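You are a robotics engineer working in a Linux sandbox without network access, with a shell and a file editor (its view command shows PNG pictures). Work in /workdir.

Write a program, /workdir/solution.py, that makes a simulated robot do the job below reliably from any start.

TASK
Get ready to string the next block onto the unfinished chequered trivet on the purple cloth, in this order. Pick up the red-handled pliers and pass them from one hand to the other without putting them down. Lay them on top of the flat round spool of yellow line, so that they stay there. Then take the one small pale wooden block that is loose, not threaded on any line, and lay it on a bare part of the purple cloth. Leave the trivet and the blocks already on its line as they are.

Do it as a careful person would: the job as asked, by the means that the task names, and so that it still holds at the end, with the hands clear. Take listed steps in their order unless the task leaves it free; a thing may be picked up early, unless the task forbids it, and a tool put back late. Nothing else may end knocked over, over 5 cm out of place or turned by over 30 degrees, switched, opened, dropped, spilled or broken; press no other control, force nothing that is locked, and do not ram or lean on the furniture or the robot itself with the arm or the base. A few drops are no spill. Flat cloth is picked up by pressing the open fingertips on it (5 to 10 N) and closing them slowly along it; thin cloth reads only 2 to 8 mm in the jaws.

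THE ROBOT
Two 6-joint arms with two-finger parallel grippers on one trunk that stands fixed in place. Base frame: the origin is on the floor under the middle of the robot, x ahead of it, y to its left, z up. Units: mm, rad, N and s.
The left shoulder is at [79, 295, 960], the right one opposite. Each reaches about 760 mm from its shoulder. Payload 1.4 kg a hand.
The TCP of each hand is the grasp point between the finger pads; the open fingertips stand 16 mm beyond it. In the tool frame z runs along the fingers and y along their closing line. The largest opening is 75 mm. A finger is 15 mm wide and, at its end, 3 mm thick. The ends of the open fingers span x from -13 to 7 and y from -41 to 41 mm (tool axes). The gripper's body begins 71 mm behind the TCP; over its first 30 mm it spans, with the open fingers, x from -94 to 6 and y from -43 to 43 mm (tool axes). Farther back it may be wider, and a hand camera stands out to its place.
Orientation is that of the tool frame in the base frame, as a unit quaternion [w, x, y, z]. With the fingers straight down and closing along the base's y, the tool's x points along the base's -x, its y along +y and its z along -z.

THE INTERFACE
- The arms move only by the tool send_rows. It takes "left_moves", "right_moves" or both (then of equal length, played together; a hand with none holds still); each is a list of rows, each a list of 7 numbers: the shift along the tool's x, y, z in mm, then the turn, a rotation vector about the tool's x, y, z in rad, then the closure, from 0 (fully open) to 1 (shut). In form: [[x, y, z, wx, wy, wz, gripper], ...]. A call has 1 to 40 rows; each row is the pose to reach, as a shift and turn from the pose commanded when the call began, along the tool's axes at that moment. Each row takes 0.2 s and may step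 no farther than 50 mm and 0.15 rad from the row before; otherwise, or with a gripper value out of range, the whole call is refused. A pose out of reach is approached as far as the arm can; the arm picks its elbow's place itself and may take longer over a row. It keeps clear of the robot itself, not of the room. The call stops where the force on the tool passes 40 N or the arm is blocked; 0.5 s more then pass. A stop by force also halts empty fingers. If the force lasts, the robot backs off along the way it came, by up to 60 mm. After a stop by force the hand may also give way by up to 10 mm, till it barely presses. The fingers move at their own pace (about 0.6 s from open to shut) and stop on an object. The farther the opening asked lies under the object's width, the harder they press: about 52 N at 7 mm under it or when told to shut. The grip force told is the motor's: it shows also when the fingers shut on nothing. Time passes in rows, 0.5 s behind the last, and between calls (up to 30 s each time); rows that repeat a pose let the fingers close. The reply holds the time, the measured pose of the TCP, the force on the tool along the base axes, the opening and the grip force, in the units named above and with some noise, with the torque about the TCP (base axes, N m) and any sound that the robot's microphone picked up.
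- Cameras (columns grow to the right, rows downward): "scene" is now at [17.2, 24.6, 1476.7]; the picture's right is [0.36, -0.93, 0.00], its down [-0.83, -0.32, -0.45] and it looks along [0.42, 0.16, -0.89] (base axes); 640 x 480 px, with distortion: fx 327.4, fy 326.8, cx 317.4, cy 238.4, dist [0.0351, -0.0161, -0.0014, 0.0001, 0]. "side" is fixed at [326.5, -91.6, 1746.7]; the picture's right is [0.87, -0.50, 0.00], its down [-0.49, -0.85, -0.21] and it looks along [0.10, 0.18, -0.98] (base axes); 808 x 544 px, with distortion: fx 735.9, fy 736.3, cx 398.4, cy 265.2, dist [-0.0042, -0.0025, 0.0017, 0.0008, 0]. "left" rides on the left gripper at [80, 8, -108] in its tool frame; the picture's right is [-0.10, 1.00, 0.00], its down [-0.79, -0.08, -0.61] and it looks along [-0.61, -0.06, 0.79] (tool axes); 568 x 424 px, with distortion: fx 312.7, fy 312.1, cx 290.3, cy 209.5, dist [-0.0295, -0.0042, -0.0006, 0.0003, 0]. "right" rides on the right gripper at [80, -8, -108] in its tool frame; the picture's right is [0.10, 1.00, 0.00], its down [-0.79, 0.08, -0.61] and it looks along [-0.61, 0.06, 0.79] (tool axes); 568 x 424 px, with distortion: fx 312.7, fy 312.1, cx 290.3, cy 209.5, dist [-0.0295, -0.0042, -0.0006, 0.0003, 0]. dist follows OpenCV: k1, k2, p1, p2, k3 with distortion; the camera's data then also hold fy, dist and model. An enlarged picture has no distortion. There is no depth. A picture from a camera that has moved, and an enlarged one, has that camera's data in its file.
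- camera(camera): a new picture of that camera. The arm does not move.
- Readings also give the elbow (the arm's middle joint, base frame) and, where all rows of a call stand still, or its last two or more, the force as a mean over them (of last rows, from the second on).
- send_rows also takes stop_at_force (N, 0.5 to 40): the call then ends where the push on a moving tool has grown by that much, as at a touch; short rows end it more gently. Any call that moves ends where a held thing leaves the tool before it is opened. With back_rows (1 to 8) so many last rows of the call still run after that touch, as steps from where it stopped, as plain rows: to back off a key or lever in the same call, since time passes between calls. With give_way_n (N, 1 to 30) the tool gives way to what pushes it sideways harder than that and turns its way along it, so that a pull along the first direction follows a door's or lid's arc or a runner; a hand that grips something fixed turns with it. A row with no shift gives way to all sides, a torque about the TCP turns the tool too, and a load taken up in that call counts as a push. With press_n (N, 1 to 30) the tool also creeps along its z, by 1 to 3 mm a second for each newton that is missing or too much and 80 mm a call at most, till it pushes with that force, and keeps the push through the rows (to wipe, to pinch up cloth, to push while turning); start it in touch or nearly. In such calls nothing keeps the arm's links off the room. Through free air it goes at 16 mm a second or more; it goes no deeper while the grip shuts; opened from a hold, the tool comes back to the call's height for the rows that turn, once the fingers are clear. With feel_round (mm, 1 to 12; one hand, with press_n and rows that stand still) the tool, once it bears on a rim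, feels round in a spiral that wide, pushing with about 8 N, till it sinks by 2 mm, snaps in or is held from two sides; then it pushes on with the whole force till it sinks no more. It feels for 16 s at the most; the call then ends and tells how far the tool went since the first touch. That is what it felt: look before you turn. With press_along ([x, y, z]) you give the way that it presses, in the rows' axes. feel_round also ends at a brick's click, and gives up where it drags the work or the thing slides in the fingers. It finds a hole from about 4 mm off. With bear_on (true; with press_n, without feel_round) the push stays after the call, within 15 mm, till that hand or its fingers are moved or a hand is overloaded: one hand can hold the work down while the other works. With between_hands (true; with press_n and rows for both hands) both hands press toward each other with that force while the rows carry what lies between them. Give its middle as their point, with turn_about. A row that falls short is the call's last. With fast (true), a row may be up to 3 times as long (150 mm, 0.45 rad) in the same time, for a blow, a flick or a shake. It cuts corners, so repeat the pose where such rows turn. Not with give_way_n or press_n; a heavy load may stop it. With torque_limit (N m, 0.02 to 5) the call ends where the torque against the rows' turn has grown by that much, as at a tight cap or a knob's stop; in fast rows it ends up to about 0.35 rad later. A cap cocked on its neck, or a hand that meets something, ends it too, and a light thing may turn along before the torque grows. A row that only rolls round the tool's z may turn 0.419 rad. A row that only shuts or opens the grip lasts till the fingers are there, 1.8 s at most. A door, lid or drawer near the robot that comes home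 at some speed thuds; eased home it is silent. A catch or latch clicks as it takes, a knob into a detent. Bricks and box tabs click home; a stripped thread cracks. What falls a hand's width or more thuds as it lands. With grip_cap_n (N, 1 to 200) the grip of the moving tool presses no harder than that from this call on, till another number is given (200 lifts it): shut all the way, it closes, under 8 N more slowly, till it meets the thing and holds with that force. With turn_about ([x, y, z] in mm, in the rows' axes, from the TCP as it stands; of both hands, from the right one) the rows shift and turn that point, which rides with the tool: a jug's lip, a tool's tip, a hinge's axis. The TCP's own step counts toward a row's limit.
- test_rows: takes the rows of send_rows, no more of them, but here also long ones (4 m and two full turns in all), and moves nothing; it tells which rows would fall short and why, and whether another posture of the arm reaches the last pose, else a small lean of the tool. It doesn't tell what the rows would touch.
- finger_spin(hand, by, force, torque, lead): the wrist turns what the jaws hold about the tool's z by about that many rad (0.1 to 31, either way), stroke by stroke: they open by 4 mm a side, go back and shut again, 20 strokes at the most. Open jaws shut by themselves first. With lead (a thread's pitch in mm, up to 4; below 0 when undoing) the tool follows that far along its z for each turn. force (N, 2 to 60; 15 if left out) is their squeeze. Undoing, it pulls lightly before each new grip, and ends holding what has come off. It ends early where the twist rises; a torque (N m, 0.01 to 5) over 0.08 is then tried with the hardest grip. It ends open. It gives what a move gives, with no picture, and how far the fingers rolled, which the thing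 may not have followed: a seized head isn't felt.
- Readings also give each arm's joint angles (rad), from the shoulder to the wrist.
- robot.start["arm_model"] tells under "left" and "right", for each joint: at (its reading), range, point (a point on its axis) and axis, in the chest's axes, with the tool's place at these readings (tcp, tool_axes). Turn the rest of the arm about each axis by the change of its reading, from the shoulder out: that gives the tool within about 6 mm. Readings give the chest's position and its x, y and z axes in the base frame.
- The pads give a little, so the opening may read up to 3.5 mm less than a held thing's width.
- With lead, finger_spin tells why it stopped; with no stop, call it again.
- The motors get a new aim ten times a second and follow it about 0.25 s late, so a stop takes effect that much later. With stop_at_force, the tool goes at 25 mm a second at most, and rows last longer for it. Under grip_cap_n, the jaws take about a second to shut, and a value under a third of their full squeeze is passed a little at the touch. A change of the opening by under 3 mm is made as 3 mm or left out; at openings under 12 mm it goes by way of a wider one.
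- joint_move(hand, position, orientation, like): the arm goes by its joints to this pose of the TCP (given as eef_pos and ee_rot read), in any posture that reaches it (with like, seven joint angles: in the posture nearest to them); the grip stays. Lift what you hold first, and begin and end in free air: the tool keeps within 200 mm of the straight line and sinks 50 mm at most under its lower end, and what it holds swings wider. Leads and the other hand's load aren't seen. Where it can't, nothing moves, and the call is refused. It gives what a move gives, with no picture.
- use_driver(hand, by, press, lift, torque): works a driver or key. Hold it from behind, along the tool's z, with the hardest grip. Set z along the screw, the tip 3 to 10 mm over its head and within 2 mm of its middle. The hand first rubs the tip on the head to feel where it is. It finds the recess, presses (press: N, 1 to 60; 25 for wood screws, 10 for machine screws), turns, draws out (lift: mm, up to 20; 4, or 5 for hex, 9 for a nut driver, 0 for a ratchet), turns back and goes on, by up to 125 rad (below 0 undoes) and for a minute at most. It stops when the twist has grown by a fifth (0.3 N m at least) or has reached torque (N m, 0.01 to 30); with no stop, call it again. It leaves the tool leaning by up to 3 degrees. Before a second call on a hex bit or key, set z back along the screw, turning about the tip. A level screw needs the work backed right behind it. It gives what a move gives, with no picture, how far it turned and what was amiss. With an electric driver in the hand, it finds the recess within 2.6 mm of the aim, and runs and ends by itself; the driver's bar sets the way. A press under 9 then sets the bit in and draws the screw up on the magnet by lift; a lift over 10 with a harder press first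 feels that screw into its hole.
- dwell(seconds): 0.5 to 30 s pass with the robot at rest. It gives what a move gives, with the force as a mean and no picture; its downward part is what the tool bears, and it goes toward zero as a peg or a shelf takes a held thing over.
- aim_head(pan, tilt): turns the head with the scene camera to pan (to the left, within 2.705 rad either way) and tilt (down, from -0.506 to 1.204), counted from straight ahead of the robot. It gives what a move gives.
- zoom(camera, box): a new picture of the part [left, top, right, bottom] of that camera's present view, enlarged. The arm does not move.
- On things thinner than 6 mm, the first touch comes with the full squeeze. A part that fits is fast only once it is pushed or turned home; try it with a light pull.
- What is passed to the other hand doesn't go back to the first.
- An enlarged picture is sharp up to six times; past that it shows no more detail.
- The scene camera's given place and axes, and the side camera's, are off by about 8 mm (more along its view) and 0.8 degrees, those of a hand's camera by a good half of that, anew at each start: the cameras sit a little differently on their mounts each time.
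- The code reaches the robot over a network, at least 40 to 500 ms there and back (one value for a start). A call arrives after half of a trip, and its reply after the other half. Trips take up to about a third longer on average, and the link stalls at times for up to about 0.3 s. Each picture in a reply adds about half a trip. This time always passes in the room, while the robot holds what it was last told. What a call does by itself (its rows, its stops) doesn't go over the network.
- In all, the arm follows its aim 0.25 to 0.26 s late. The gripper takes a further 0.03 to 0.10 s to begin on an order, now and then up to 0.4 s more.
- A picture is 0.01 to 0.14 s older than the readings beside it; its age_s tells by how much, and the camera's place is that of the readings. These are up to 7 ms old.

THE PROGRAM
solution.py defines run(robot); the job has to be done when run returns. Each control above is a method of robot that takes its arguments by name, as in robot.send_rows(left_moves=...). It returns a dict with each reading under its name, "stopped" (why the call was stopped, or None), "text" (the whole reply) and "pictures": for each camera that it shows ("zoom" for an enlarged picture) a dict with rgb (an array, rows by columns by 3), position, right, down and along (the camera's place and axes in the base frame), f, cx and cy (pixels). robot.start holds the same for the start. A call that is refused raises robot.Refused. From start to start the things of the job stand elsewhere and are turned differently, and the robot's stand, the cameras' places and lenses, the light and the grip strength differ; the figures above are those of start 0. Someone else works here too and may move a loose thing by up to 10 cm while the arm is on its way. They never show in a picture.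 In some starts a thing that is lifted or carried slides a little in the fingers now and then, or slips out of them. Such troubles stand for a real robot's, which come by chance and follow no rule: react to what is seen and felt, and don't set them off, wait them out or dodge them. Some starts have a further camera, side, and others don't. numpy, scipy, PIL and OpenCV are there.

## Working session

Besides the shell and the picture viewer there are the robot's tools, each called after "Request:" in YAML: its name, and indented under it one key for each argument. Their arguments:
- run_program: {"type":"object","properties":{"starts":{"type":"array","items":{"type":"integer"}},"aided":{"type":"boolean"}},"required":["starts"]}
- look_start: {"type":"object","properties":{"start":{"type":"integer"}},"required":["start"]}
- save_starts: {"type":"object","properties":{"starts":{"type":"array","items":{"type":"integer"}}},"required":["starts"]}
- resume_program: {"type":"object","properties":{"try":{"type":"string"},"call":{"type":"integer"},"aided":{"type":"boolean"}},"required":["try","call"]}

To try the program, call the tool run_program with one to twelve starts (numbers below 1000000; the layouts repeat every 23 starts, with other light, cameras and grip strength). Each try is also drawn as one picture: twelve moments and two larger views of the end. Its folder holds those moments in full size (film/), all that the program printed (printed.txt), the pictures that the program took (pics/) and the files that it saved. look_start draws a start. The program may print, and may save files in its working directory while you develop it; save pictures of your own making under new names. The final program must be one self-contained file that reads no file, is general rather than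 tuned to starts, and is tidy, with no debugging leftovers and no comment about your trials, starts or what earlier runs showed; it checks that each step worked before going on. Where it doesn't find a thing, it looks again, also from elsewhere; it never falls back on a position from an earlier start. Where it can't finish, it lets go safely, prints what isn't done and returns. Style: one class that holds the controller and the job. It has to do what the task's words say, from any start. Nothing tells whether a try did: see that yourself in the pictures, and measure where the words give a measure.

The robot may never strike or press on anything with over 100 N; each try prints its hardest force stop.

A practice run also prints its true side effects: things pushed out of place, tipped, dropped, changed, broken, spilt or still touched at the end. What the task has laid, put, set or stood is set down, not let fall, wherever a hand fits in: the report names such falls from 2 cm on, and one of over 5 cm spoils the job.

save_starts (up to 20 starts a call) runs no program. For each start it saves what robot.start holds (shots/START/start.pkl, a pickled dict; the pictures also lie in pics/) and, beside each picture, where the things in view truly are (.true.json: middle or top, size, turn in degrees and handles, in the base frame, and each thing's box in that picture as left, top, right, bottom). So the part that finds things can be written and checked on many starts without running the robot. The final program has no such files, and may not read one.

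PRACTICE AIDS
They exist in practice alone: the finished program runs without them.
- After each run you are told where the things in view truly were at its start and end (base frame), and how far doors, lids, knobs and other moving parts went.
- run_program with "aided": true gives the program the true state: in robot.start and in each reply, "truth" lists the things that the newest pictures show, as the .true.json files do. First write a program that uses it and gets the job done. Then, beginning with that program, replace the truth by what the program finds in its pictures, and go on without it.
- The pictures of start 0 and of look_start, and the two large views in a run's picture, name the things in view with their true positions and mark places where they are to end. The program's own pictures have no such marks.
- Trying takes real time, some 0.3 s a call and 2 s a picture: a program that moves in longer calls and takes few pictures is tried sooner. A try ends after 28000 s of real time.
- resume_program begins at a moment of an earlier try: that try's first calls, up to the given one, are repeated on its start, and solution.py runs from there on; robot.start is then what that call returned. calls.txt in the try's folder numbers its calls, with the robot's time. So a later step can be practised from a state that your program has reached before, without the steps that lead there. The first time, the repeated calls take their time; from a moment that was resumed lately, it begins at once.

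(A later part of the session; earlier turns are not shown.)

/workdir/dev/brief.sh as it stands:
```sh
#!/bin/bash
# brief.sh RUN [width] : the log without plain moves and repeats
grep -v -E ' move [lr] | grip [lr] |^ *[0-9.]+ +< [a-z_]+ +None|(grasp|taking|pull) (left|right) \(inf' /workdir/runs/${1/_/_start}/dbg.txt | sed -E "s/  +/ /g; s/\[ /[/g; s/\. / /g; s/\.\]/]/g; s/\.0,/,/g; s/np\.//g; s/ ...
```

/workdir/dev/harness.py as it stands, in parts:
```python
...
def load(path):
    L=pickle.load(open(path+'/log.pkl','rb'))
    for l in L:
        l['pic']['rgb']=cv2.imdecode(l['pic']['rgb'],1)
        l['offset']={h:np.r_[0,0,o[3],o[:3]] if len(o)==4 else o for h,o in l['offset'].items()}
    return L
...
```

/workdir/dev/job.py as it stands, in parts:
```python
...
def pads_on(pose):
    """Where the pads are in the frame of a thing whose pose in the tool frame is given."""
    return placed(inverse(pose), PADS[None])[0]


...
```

```bash
cd /workdir; cp dev/job.py dev/job_013.py; dev/brief.sh 013_8 140; echo; dev/brief.sh 013_7 140 | tail -42
```

```text
 0 > pass_pliers
 15 survey #2 {pliers: [329 290 768 ]@-93, spool: [617 -54 782 ]@-175, block: [706 -15 764 ]@-104, cloth: [574 124 762 ]@0} yaw 45 {pliers: 
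 15 > pull_block
 15 = block_pull left (13.9, [710 -17 776.4] z(-41,52), 0, [-75 65 -0 ])
 46 sight #7 l block [706 -15 764 ]@-103 .. off [-7 8 -3] [-2 1 1.8] true [711, -13, 764.0]@-103
 46 = block_pull left (18.1, [709 -17 774.4] z(-26,60), 0, [-54 52 -0 ])
 63 sight #8 l block [706 -14 764 ]@-101 .. off [-7 8 4] [-3 1 1.3] true [711, -13, 764.0]@-103
 63 = block_pull left (15.2, [709 -16 774.4] z(-26,60), 0, [-54 52 -0])
 66 sight #9 l block [706 -14 764 ]@-100 .. off [-7 8 4] [-3 1 1.1] true [711, -13, 764.0]@-103
 69 sight #10 l block [706 -15 764 ]@-100 .. off [-7 8 3] [-4 2 0.4] true [711, -13, 764.0]@-103
 73 sight #11 l block [706 -15 764 ]@-100 off [-7 8 4] [-4 2 -0.5] true [713, -15, 766.0]@-101
 84 < pull_block True
 84 > pull_block
 84 = block_pull left (2.2, [672 18 772.6] z(-25,44), 0, [-68 31 -0 ])
 84 = block_pull right (5.5, [674 27 772.6] z(13,44), 0, [-99 8 -0 ])
 94 sight #13 l block [658 21 764 ]@83 .. off [-7 8 4] [-3 1 2.5] true [664, 21, 764.0]@-99
 94 = block_pull left (2, [667 16 772.6] z(-25,44), 0, [-68 31 -0 ])
 97 sight #14 l block [659 22 764 ]@83 .. off [-7 8 4] [-3 1 2.3] true [664, 21, 764.0]@-99
 101 sight #15 l block [659 21 764 ]@84 .. off [-7 8 5] [-3 2 1.8] true [664, 21, 764.0]@-99
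 105 sight #16 l block [659 21 764 ]@84 off [-7 8 6] [-3 2 0.9] true [665, 20, 764.0]@-99
 115 < pull_block True
 115 = block_grasp left (3.5, [599 43 777.3] z(-10,32), 47.0)
 115 = block_grasp right (11, [598 42 776.8] z(8,40), 47.0)
 115 = pliers_grasp left (1.2, [327 240 776.9] z(87,8), 55.0)
 115 = taking right (2, [-26 0 5.9] z(0,21))
 115 = pliers_grasp right (6, [327 235 777.4] z(87,30), 55.0)
 115 = taking left (10.5, [-46 0 5.6] z(0,35))
 115 > pick_up left pliers pliers_grasp 200
 115 = pliers_grasp left (1.2, [327 240 776.9] z(87,8), 55.0)
 139 sight #18 l pliers [327 298 768 ]@-93 0.92/0.39 off [-7 8 -2] [-3 -0 4.6] true [322, 297, 768.0]@-93
 139 = pliers_grasp left (0.1, [324 248 776.9] z(87,8), 55.0)
 142 sight #19 l pliers [327 299 768 ]@-93 0.89/0.45 off [-7 8 -1] [-3 -1 4.5] true [322, 297, 768.0]@-93
 146 sight #20 l pliers [327 299 768 ]@-93 0.89/0.45 off [-7 8 -2] [-3 -0 4.7] true [322, 297, 768.0]@-93
 150 sight #21 l pliers [327 300 768 ]@-93 0.90/0.45 off [-7 8 -3] [-3 -0 4.9] true [322, 297, 768.0]@-93
 156 held #22 l [50 -3 13.3] x [-0.99 0.04 -0.14] z [0.14 -0.01 -0.99] 0.93/0.32
 156 < pick_up True
 156 > hand_over left right
 157 = taking right (2, [-26 0 5.9] z(0,21))
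 157 = meeting left [538 13 884 ] z(-82,96)
 178 held #23 l [50 -3 16.4] x [-0.99 0.03 -0.14] z [0.14 -0.01 -0.99] ..
 223 held #28 r [-14 -0 7.1] x [-0.95 -0 0.31] z [-0.31 0.01 -0.95] ..
 223 < hand_over True ..
 223 > lay_pliers
 223 > put_down right spool
 241 = laying right (3.1, [597 -66 799.7] z(31,27), 57.7)
 253 held #29 r [-14 0 6.3] x [-0.96 0.01 0.29] z [-0.29 -0.01 -0.96] ..
 253 sight #29 r spool [617 -54 782 ]@-175 .. off [-0 -9 -9] [1 5 -1.4] true [618, -54, 771.0]@124
 253 = laying right (2.6, [597 -66 799.8] z(28,26), 57.7)
 258 held #30 r [-12 0 4.9] x [-0.96 0.01 0.27] z [-0.27 -0.02 -0.96] ..
 258 sight #30 r spool [617 -51 782 ]@-175 .. off [-0 -9 -10] [2 6 -0.9] true [618, -54, 771.0]@124
 265 held #31 r [-10 -0 3.8] x [-0.97 0.01 0.25] z [-0.25 -0.02 -0.97] ..
 265 sight #31 r spool [617 -51 782 ]@-175 .. off [-0 -9 -10] [1 6 -0.8] true [618, -54, 771.0]@124
 272 held #32 r [-10 -0 3.1] x [-0.97 0 0.24] z [-0.24 -0.02 -0.97] ..
 272 sight #32 r spool [618 -52 782 ]@-175 .. off [-0 -9 -11] [2 5 -0.8] true [621, -52, 771.0]@123
 285 < put_down [608 -57 800.7] z(-150,166)
 296 survey #34 {pliers: [603 -62 790 ]@28, spool: [620 -53 782 ]@72, block: [606 36 764 ]@-101, cloth: [574 124 762 ]@0} yaw 45 {pliers: Tr
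 296 > lay_block
 296 = block_grasp left (3.8, [600 38 777.1] z(-11,36), 47.0)
 296 = block_grasp right (7.3, [600 37 776.8] z(-5,40), 47.0)
 296 > pick_up left block block_grasp 25
 321 sight #39 l block [606 36 764 ]@-101 .. off [-4 2 -2] [-3 0 2.8] true [609, 39, 764.0]@-100
 321 = block_grasp left (2.5, [601 37 777.3] z(-11,32), 47.0)
 326 sight #40 l block [608 39 764 ]@-100 .. off [-4 2 -2] [-3 0 2.6] true [609, 39, 764.0]@-100
 329 sight #41 l block [607 39 764 ]@-101 .. off [-4 2 -2] [-3 0 3 ] true [609, 39, 764.0]@-100
 333 sight #42 l block [606 39 764 ]@-102 .. off [-4 2 -2] [-3 0 3.4] true [609, 39, 764.0]@-100
 339 < pick_up True
 339 > put_down left cloth
 339 = laying left (0.1, [566 124 779.3] z(2,32), 33.9)
 345 sight #44 l cloth [574 124 762 ]@0 off [-2 -2 -3] [-3 0 2.6] 
 348 sight #45 l cloth [574 124 762 ]@0 off [-2 -2 -2] [-3 -0 2.6] 
 351 sight #46 l cloth [574 124 762 ]@0 off [-2 -2 -2] [-3 -0 2.8] 
 355 sight #47 l cloth [574 124 762 ]@0 off [-2 -2 -2] [-3 0 3.1] 
 364 < put_down [575 124 766 ] z(154,180)
 376 survey #49 {pliers: [603 -62 790 ]@28, spool: [620 -53 782 ]@69, block: [569 126 764 ]@91, cloth: [574 124 762 ]@0} yaw 45 {pliers: Tru
 376 > let_go
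 376 END cpu 118 {pliers: True_, block: True_}

 203 > put_down right spool
 219 = laying right (1.7, [547 -116 799.4] z(49,15), 58.5)
 234 held #21 r [-21 0 7.2] x [-0.97 -0 0.23] z [-0.23 -0 -0.97] 0.89/0.71
 234 sight #21 r spool [563 -97 782 ]@74 0.89/0.71 0.68/0.48 off [7 9 -0] [0 -1 0.5] true [557, -103, 771.0]@35
 234 = laying right (0, [543 -121 799.2] z(49,13), 58.5)
 237 held #22 r [-24 0 9.6] x [-0.97 0 0.26] z [-0.26 -0 -0.97] 0.87/0.71
 237 sight #22 r spool [562 -96 782 ]@74 0.87/0.71 0.61/0.32 off [7 9 0] [0 -0 1.3] true [557, -103, 771.0]@35
 241 held #23 r [-22 0 7.2] x [-0.97 0 0.24] z [-0.24 -0 -0.97] ..
 241 sight #23 r spool [562 -96 782 ]@74 .. off [7 9 0] [0 -0 1.1] true [557, -103, 771.0]@35
 247 held #24 r [-24 0 8.7] x [-0.97 0.01 0.25] z [-0.25 -0.01 -0.97] 0.87/0.71
 247 sight #24 r spool [562 -96 782 ]@74 0.87/0.71 off [7 9 1] [0 -0 0.9] true [557, -103, 771.0]@35
 256 < put_down [558 -101 796.1] z(40,179)
 267 survey #26 {pliers: [548 -118 790 ]@47, spool: [562 -96 782 ]@74, block: [715 -6 764 ]@84, cloth: [583 133 762 ]@0} yaw 45 {pliers: Tru
 267 > lay_block
 267 > pull_block
 267 = block_pull left (6.9, [720 -8 772.8] z(-10,56), 0, [-98 17 -0 ])
 267 = block_pull right (12.8, [718 -6 774.4] z(9,60), 0, [-98 15 -0 ])
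 290 sight #31 l block [715 -6 764 ]@89 .. off [9 12 -19] [3 3 -1.7] true [709, -11, 764.0]@85
 290 = block_pull left (5.5, [722 -8 772.7] z(-10,52), 0, [-98 17 -0 ])
 293 sight #32 l block [714 -7 764 ]@87 .. off [9 12 -20] [3 3 -1.5] true [709, -11, 764.0]@85
 296 sight #33 l block [716 -4 764 ]@85 .. off [9 12 -20] [2 3 -2.1] true [709, -11, 764.0]@85
 299 sight #34 l block [716 -4 764 ]@85 off [9 12 -19] [3 3 -2.9] true [710, -12, 764.0]@85
 312 < pull_block True
 312 = block_grasp left (4.2, [625 6 777.1] z(-7,36), 47.0)
 312 = block_grasp right (5.3, [625 5 776.8] z(5,40), 47.0)
 312 > pick_up left block block_grasp 25
 326 sight #36 l block [635 0 764 ]@88 .. off [9 12 -13] [2 3 -2.1] true [629, 1, 764.0]@88
 326 = block_grasp left (3.4, [628 1 776.8] z(-8,40), 47.0)
 331 sight #37 l block [635 -0 764 ]@89 .. off [9 12 -14] [2 3 -2.1] true [629, 1, 764.0]@88
 334 sight #38 l block [636 2 764 ]@88 .. off [9 12 -14] [2 3 -2.3] true [629, 1, 764.0]@88
 338 sight #39 l block [637 2 764 ]@87 .. off [9 12 -13] [2 3 -2.2] true [629, 1, 764.0]@88
 344 < pick_up True
 344 > put_down left cloth
 344 = laying left (0.1, [576 134 778.8] z(-6,40), 34.2)
 350 sight #41 l cloth [583 133 762 ]@0 off [9 12 -14] [2 3 -2.3] 
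 353 sight #42 l cloth [583 133 762 ]@0 off [9 13 -13] [2 3 -2.1] 
 356 sight #43 l cloth [583 133 762 ]@0 off [9 12 -12] [2 3 -2.3] 
 359 sight #44 l cloth [583 133 762 ]@0 off [7 12 -12] [2 3 -2.9] 
 367 < put_down [584 132 765.8] z(151,179)
 380 survey #46 {pliers: [548 -118 790 ]@47, spool: [562 -96 782 ]@74, block: [584 133 764 ]@-99, cloth: [583 133 762 ]@0} yaw 45 {pliers: T
 380 > let_go
 380 END cpu 125 {pliers: True_, block: True_}
```

View /workdir/runs/013_start7/film.png

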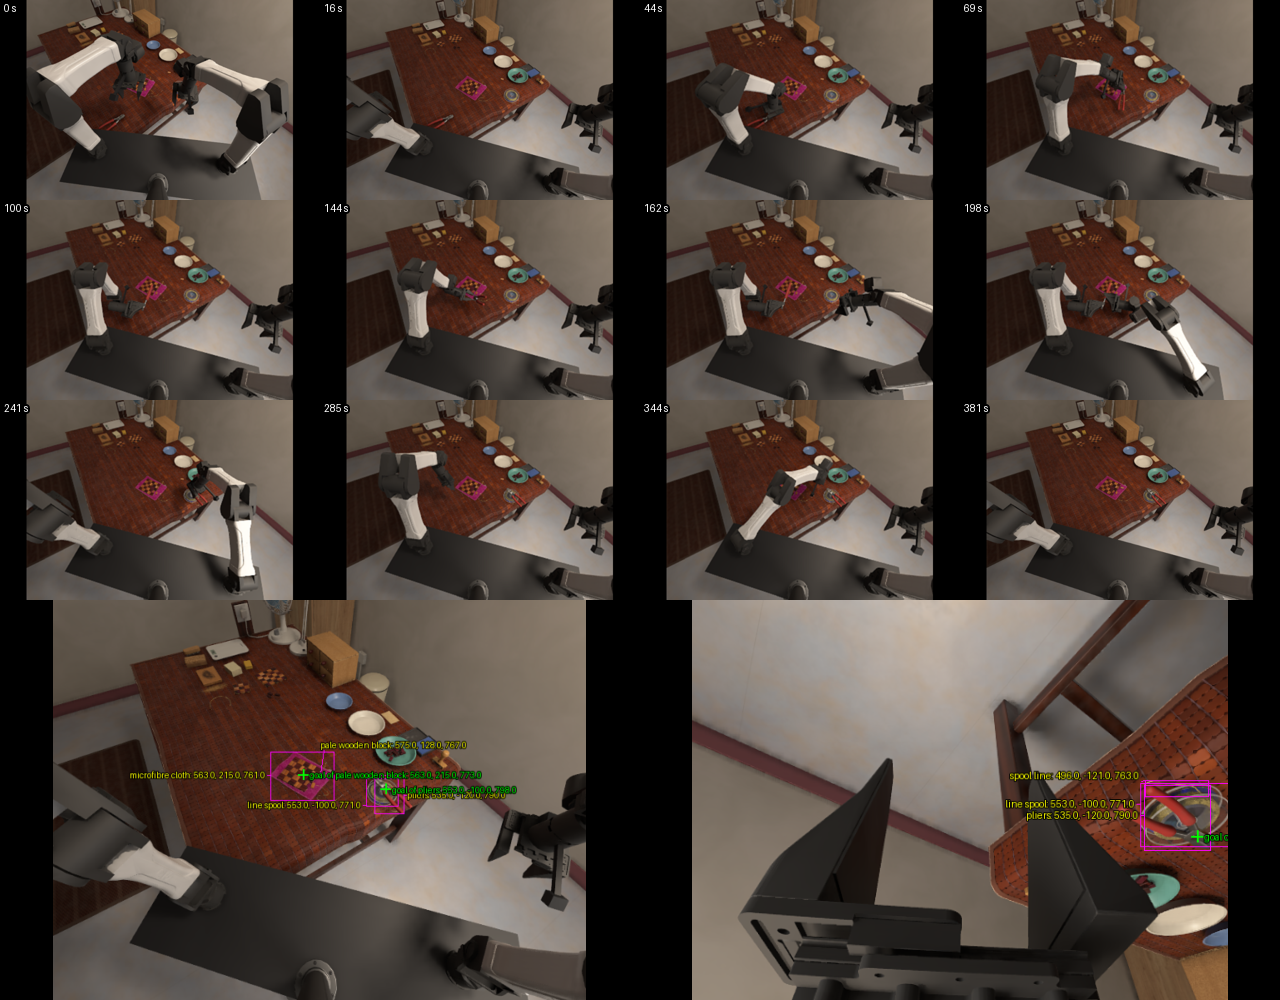

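```bash
cd /workdir; python dev/show.py 013_7 21 22 23 24 25 s1; grep -n -A32 '> put_down right spool' runs/013_start7/dbg.txt | cut -c1-200; python - <<'E'
import sys; sys.path.insert(0,'dev')
from harness import *
L=load('runs/013_start7')
for i in range(20,27): print(i,{k:(v['centre'],v.get('yaw')) for k,v in L[i]['truth'].items() if k in('pliers','line spool')})
E
```

```text
72: 203.0   > put_down right spool
73- 219.2    move l [131. 531. 963.] err [0.9 0.6 2.8] [ 0.1 -0.2  0.2] trim [-0. -1. -1.] op 75.0 
74- 219.2    = laying right (1.7, [ 547.6 -116.9  799.4] z(49,15) x[-0.62 -0.74 -0.26], 58.5)
75- 234.0    move r [ 543. -123.  871.] err [1.6 0.6 2.2] [ 0.4 -0.1 -0.1] trim [-0. -1.  1.] op 49.5 
76- 234.0    held #21 r [-21.9   0.8   7.2] x [-0.97 -0.    0.23] z [-0.23 -0.   -0.97] 0.89/0.71
77- 234.0    sight #21 r spool [563.  -97.3 782. ]@74 0.89/0.71 0.68/0.48 off [ 7.  9. -0.] [ 0.  -1.   0.5] true [557.0, -103.0, 771.0]@35
78- 234.0    = laying right (0.0, [ 543.7 -121.5  799.2] z(49,13) x[-0.62 -0.75 -0.23], 58.5)
79- 237.1    move r [ 542. -127.  844.] err [ 0.9 -1.8  4.9] [ 0.1 -0.8 -0.3] trim [-1. -0. -2.] op 49.5 
80- 237.1    held #22 r [-24.6   0.4   9.6] x [-0.97  0.    0.26] z [-0.26 -0.   -0.97] 0.87/0.71
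81- 237.1    sight #22 r spool [562.7 -96.5 782. ]@74 0.87/0.71 0.61/0.32 off [7. 9. 0.] [ 0.3 -0.9  1.3] true [557.0, -103.0, 771.0]@35
82- 241.1    move r [ 541. -123.  815.] err [-0.9 -0.2 -2. ] [-0.1  0.3 -0. ] trim [-0.  0. -1.] op 49.5 
83- 241.1    held #23 r [-22.1   0.8   7.2] x [-0.97  0.    0.24] z [-0.24 -0.   -0.97] 0.77/0.75 0.85/0.72 0.89/0.71 0.97/0.68 0.60/0.77 0.78/0.74 0.57/0.59 0.30/0.71 0.35/0.75 0.39/0.76
84- 241.1    sight #23 r spool [562.7 -96.5 782. ]@74 0.77/0.75 0.85/0.72 0.89/0.71 0.97/0.68 0.60/0.77 0.78/0.74 0.57/0.59 0.30/0.71 0.35/0.75 0.39/0.76 off [7. 9. 0.] [ 0.2 -0.9  1.1] true [557.0, -
85- 247.3    move r [ 543. -122.  799.] err [-0.4 -1.1  6.3] [-0. -0. -0.] trim [-0.  0. -1.] op 49.5 nolearn
86- 247.3    held #24 r [-24.    0.8   8.7] x [-0.97  0.01  0.25] z [-0.25 -0.01 -0.97] 0.87/0.71
87- 247.3    sight #24 r spool [562.7 -96.5 782. ]@74 0.87/0.71 off [7. 9. 1.] [ 0.2 -0.9  0.9] true [557.0, -103.0, 771.0]@35
88- 249.6    move r [ 544. -122.  801.] err [1.2 0.3 1.3] [ 0.1 -0.5 -0.1] trim [-0.  0. -1.] op 49.5 nolearn
89- 251.4    grip r (58.5) 58.5 0.0
90- 253.2    move r [ 542. -123.  810.] err [ 0.2 -0.1 -0.6] [0.1 0.1 0.2] trim [-0.  0. -0.] op 58.5 
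91- 254.1    grip r (70.5) 70.5 0.1
92- 256.7    move r [ 540. -126.  850.] err [-0.8  0.1 -2.2] [-0.1  0.1 -0.3] trim [ 0. -0.  1.] op 70.5 
93- 256.7   < put_down  [ 558.8 -101.9  796.1] z(40,179) x[ 0.64  0.77 -0.02]
94- 259.2    move r [ 538. -128.  869.] err [-0.3 -0.2 -0.2] [ 0. -0. -0.] trim [0. 0. 1.] op 70.5 
95- 266.2    move r [ 289. -360.  960.] err [-1.   0.4  0. ] [ 0.  -0.  -0.2] trim [ 1. -0.  1.] op 70.5 
96- 267.2   survey #26 {'pliers': '[ 548.5 -118.2  790. ]@47', 'spool': '[562.7 -96.5 782. ]@74', 'block': '[715.   -6.4 764. ]@84', 'cloth': '[583.  133.5 762. ]@0'} yaw 45.0 {'pliers': np.True_, 'bl
97- 267.2  < lay_pliers  None
98- 267.2  > lay_block
99- 267.2   = block_grasp left (inf, [715.8  -4.4 777.8] z(-114,20) x[-0.38 -0.86  0.34], 35.0)
100- 267.2   = block_grasp right (inf, [715.8  -4.4 777.8] z(-114,20) x[-0.38 -0.86  0.34], 35.0)
101- 267.2   > pull_block
102- 267.2    = block_pull left (6.9, [720.9  -8.4 772.8] z(-10,56) x[-0.17 -0.98 -0.  ], 0.0, [-98.5  17.5  -0. ])
103- 267.2    = block_pull right (12.8, [718.7  -6.8 774.4] z(9,60) x[ 0.16 -0.99 -0.  ], 0.0, [-98.8  15.4  -0. ])
104- 267.2    = block_pull left (6.9, [720.9  -8.4 772.8] z(-10,56) x[-0.17 -0.98 -0.  ], 0.0, [-98.5  17.5  -0. ])
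20 {'pliers': ([395.0, 192.0, 874.0], 177.0), 'line spool': ([557.0, -103.0, 771.0], 35.0)}
21 {'pliers': ([541.0, -110.0, 874.0], 50.0), 'line spool': ([557.0, -103.0, 771.0], 35.0)}
22 {'pliers': ([533.0, -123.0, 846.0], 49.0), 'line spool': ([557.0, -103.0, 771.0], 35.0)}
23 {'pliers': ([533.0, -121.0, 817.0], 49.0), 'line spool': ([557.0, -103.0, 771.0], 35.0)}
24 {'pliers': ([535.0, -120.0, 801.0], 49.0), 'line spool': ([557.0, -103.0, 771.0], 35.0)}
25 {'pliers': ([535.0, -120.0, 790.0], 49.0), 'line spool': ([553.0, -100.0, 771.0], 34.0)}
26 {'pliers': ([535.0, -120.0, 790.0], 49.0), 'line spool': ([553.0, -100.0, 771.0], 34.0)}
```

View /workdir/dev/m1.png

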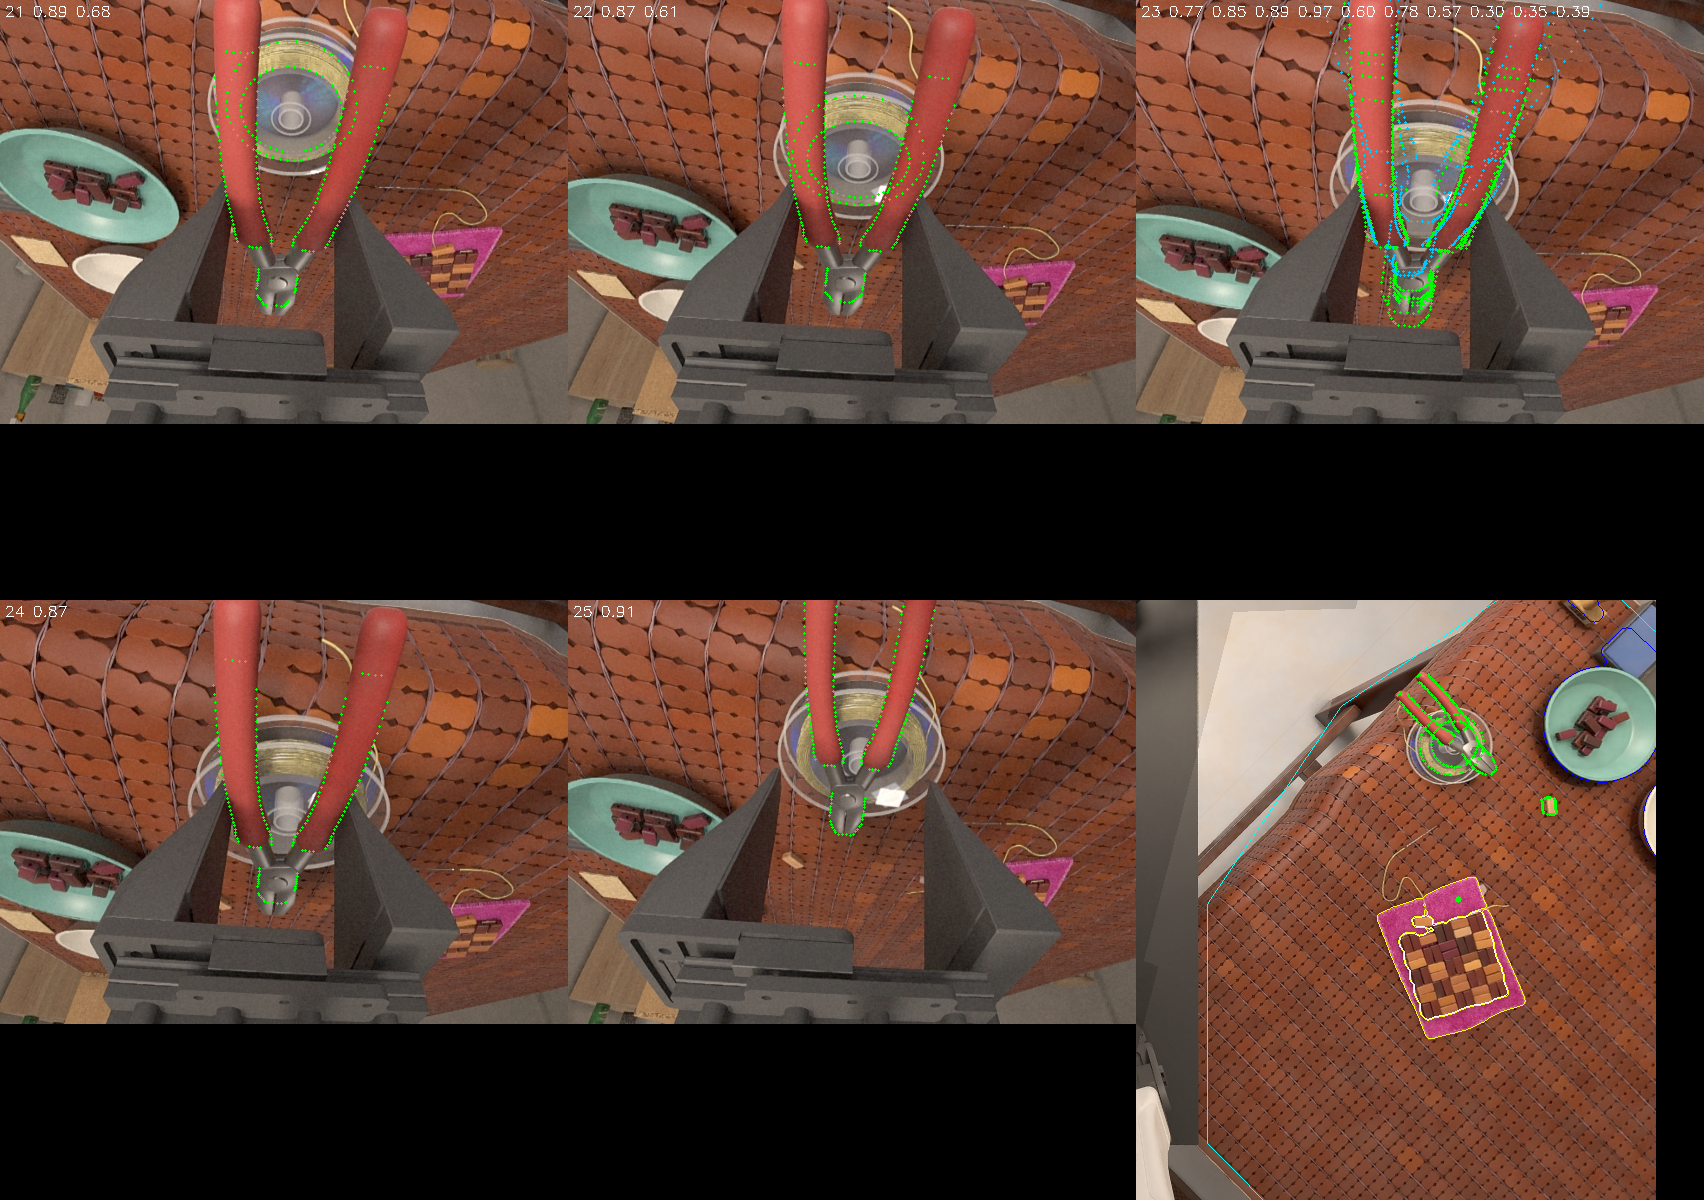

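```bash
cd /workdir; python - <<'E'
import sys; sys.path.insert(0,'dev')
from harness import *
L=load('runs/013_start7')
for f in L[23]['fits']: print(f[2][0][0].round(1),f[2][0][1][:,0].round(2),f[2][0][1][:,2].round(2),'%.2f %.2f'%f[2][1:],pads_on(f[2][0]))
for i in range(14,21):
    print(i,L[i]['tag'],L[i]['cam'])
    for f in sorted(L[i]['fits'],key=lambda f:-f[2][1])[:2]: print('   ',f[2][0][0].round(1),f[2][0][1][:,0].round(2),f[2][0][1][:,2].round(2),'%.2f %.2f'%f[2][1:],pads_on(f[2][0]))
E
python dev/show.py 013_7 15 16 17 18 19 20; grep -A22 '> hand_over' runs/013_start7/dbg.txt | cut -c1-180
```

```text
[-27.9   1.2  12.6] [-0.96  0.01  0.28] [-0.28 -0.   -0.96] 0.77 0.75 [-26.84  -1.    -4.25]
[-24.4   0.9   9.3] [-0.97  0.01  0.26] [-0.26 -0.01 -0.97] 0.85 0.72 [-22.69  -0.81  -5.77]
[-22.1   0.8   7.2] [-0.97  0.    0.24] [-0.24 -0.   -0.97] 0.89 0.71 [-20.12  -0.74  -6.76]
[-9.7  0.1 -3.2] [-1.   -0.01  0.09] [-0.09 -0.01 -1.  ] 0.97 0.68 [ -7.58  -0.2  -12.9 ]
[-33.    0.8  16.6] [-0.94  0.    0.35] [-0.35  0.01 -0.94] 0.60 0.77 [-32.65  -0.73  -4.18]
[-28.    1.   12.6] [-0.96  0.01  0.29] [-0.29 -0.   -0.96] 0.78 0.74 [-26.87  -0.85  -4.34]
[ 27.3  -0.7 -12.1] [-1.   -0.04  0.02] [-0.02 -0.02 -1.  ] 0.57 0.59 [ 28.71   1.32 -20.53]
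[-47.6  -0.   28.8] [-0.88 -0.03  0.47] [-0.47  0.04 -0.88] 0.30 0.71 [-50.44  -1.53  -4.71]
[19.3 -0.8  3.2] [-0.97 -0.03  0.22] [-0.22 -0.02 -0.97] 0.35 0.75 [21.09  1.45 -1.13]
[32.   1.6 -4.8] [-0.84  0.01  0.55] [-0.55  0.04 -0.84] 0.39 0.76 [35.11 -2.05  6.56]
14 pass_pliers/hand_over left
    [46.7  0.1 11.8] [-0.91 -0.01 -0.41] [ 0.41  0.01 -0.91] 0.87 0.32 [ 44.7    0.58 -16.83]
    [46.7  0.1 11.8] [-0.91 -0.01 -0.41] [ 0.41  0.01 -0.91] 0.87 0.32 [ 44.63   0.57 -16.92]
15 pass_pliers/hand_over left
    [46.3 -0.  13.8] [-1.   -0.01 -0.04] [ 0.04 -0.01 -1.  ] 0.81 0.35 [47.46  0.67  2.79]
    [45.4 -0.  15. ] [-1.   -0.02  0.09] [-0.09 -0.01 -1.  ] 0.80 0.37 [45.68  0.8  10.16]
16 pass_pliers/hand_over right
    [  5.2  -0.3 112.6] [-0.9   0.02  0.43] [-0.43 -0.01 -0.9 ] 0.75 0.89 [-39.22   1.64  96.1 ]
    [  7.1  -0.4 108.9] [-0.92  0.02  0.39] [-0.39 -0.01 -0.92] 0.75 0.86 [-31.02   1.67  95.33]
17 pass_pliers/hand_over right
    [-13.2  -3.4  73.1] [-0.95  0.01  0.3 ] [-0.3   0.02 -0.95] 0.75 0.98 [-31.05   2.87  57.48]
    [-14.4  -3.3  75.4] [-0.95  0.01  0.32] [-0.32  0.02 -0.95] 0.74 1.00 [-33.89   2.58  58.65]
18 pass_pliers/hand_over right
    [-25.   -0.8  45.5] [-0.96  0.    0.29] [-0.29  0.02 -0.96] 0.74 1.00 [-33.51   0.42  28.02]
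    [-24.2  -0.9  44. ] [-0.96  0.    0.28] [-0.28  0.01 -0.96] 0.73 1.00 [-32.12   0.77  27.03]
19 pass_pliers/hand_over right
    [-27.4   1.7  11.3] [-0.96  0.01  0.27] [-0.27 -0.01 -0.96] 0.69 0.89 [-26.09  -1.61  -4.85]
    [-28.8   1.7  12.9] [-0.96  0.01  0.28] [-0.28 -0.02 -0.96] 0.68 0.91 [-27.8   -1.58  -3.9 ]
20 pass_pliers/hand_over right
    [-11.8   0.4  -2.1] [-0.99 -0.01  0.12] [-0.12 -0.01 -0.99] 0.88 0.67 [ -9.39  -0.59 -12.26]
    [-17.    0.7   2.1] [-0.98 -0.    0.18] [-0.18 -0.   -0.98] 0.81 0.71 [-14.47  -0.78  -9.69]
  55.0   > hand_over left right
  56.4    grip r (75.0) 75.0 0.0
  56.4    = taking right (0.6, [-25.1   0.    5.7] z(0,14) x[-0.97  0.   -0.24])
  56.4    = meeting left [509.3  40.2 940.7] z(-87,93) x[-0.77 -0.08 -0.64]
  75.1    move l [509.  41. 940.] err [-0.4  0.6 -0.3] [ 0.4 -0.5  0.6] trim [-1.  1.  1.] op 23.4 
  75.1    held #12 l [44.6  0.4 15.3] x [-1.   -0.02  0.07] z [-0.07 -0.01 -1.  ] 0.78/0.35 0.42/0.59 0.83/0.32 0.83/0.32 0.48/0.57 0.79/0.35 0.79/0.35 0.80/0.37 0.80/0.37 0.80/0.3
  75.1    = travel right False
  75.1   < hand_over  False 0.78/0.35 0.42/0.59 0.83/0.32 0.83/0.32 0.48/0.57 0.79/0.35 0.79/0.35 0.80/0.37 0.80/0.37 0.80/0.37
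  75.1  < pass_pliers  None
  75.1  > pass_pliers
  75.1   > hand_over left right
  78.4    grip r (75.0) 75.0 0.0
  78.4    = taking right (0.6, [-25.1   0.    5.7] z(0,14) x[-0.97  0.   -0.24])
  78.4    = meeting left [326.  191.9 868.2] z(-88,84) x[0.96 0.01 0.27]
 100.4    move l [322. 192. 868.] err [-3.9 -0.  -0.3] [-0.2  2.  -0.5] trim [1. 1. 1.] op 23.4 
 100.4    held #13 l [47.4  0.1 12.3] x [-0.98 -0.02 -0.2 ] z [ 0.2  -0.01 -0.98] 0.80/0.35 0.35/0.64 0.81/0.34 0.81/0.34 0.44/0.59 0.80/0.35 0.81/0.35 0.72/0.38 0.72/0.38 0.72/0.3
 100.4    = travel right False
 100.4   < hand_over  False 0.80/0.35 0.35/0.64 0.81/0.34 0.81/0.34 0.44/0.59 0.80/0.35 0.81/0.35 0.72/0.38 0.72/0.38 0.72/0.38
 100.4  < pass_pliers  None
 100.4  > pass_pliers
 100.4   > hand_over left right
 104.3    grip r (75.0) 75.0 0.2
 104.3    = taking right (0.6, [-25.1   0.    5.7] z(0,14) x[-0.97  0.   -0.24])
 104.3    = meeting left [490.5  48.1 931.8] z(-88,92) x[-0.79 -0.04 -0.61]
 125.2    move l [493.  49. 932.] err [2.2 0.7 0.2] [ 0.2 -1.7  0.4] trim [-0.  0.  1.] op 23.4 
 125.2    held #14 l [45.   0.1 14.9] x [-1.   -0.02  0.02] z [-0.02 -0.01 -1.  ] 0.79/0.35 0.42/0.52 0.87/0.32 0.87/0.32 0.42/0.58 0.79/0.35 0.79/0.35 0.79/0.37 0.81/0.36 0.81/0.3
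 125.2    = travel right False
 125.2   < hand_over  False 0.79/0.35 0.42/0.52 0.87/0.32 0.87/0.32 0.42/0.58 0.79/0.35 0.79/0.35 0.79/0.37 0.81/0.36 0.81/0.36
 125.2  < pass_pliers  None
 125.2  > pass_pliers
 125.2   > hand_over left right
 129.4    grip r (75.0) 75.0 0.0
 129.4    = taking right (0.6, [-25.1   0.    5.7] z(0,14) x[-0.97  0.   -0.24])
 129.4    = meeting left [334.1 200.7 868.8] z(-85,84) x[0.95 0.05 0.3 ]
 151.5    move l [331. 200. 869.] err [-3.4 -0.4 -0. ] [-0.1  1.9 -0.6] trim [1. 1. 1.] op 23.4 
 151.5    held #15 l [45.4 -0.  15. ] x [-1.   -0.02  0.09] z [-0.09 -0.01 -1.  ] 0.76/0.36 0.36/0.64 0.76/0.35 0.76/0.35 0.40/0.64 0.79/0.36 0.81/0.35 0.78/0.37 0.80/0.37 0.80/0.3
 174.4    move r [427.  91. 882.] err [-0.2  1.8 -0.4] [ 0.3 -0.2  0.1] trim [ 1. -0.  0.] op 75.0 
 181.3    move r [416. 130. 881.] err [-1.5  0.1 -4.1] [-0.6  0.7  0.1] trim [ 1. -0.  2.] op 75.0 
 187.0    move r [413. 161. 886.] err [ 0.9 -0.4 -0.6] [0.1 0.1 0.2] trim [ 1. -0.  3.] op 75.0 
 192.9    move r [406. 195. 890.] err [0.5 1.3 1.8] [ 0.3 -0.4 -0.1] trim [ 1. -1.  2.] op 75.0 
 197.8    grip r (0) 49.5 58.6
 199.0    grip l (75.0) 75.0 0.1
 203.0    move l [327. 272. 879.] err [2.9 2.  1. ] [ 0.5 -1.3  0.2] trim [-0. -0.  0.] op 75.0 
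 203.0    held #20 r [-17.    0.7   2.1] x [-0.98 -0.    0.18] z [-0.18 -0.   -0.98] 0.59/0.76 0.64/0.72 0.81/0.71 0.88/0.67 0.49/0.79 0.40/0.76 0.57/0.74 0.49/0.84 0.60/0.81 0.40/
 203.0   < hand_over  True 0.59/0.76 0.64/0.72 0.81/0.71 0.88/0.67 0.49/0.79 0.40/0.76 0.57/0.74 0.49/0.84 0.60/0.81 0.40/0.79
 203.0  < pass_pliers  None
 203.0  > lay_pliers
 203.0   > put_down right spool
 219.2    move l [131. 531. 963.] err [0.9 0.6 2.8] [ 0.1 -0.2  0.2] trim [-0. -1. -1.] op 75.0 
 219.2    = laying right (1.7, [ 547.6 -116.9  799.4] z(49,15) x[-0.62 -0.74 -0.26], 58.5)
 234.0    move r [ 543. -123.  871.] err [1.6 0.6 2.2] [ 0.4 -0.1 -0.1] trim [-0. -1.  1.] op 49.5 
 234.0    held #21 r [-21.9   0.8   7.2] x [-0.97 -0.    0.23] z [-0.23 -0.   -0.97] 0.89/0.71
 234.0    sight #21 r spool [563.  -97.3 782. ]@74 0.89/0.71 0.68/0.48 off [ 7.  9. -0.] [ 0.  -1.   0.5] true [557.0, -103.0, 771.0]@35
```

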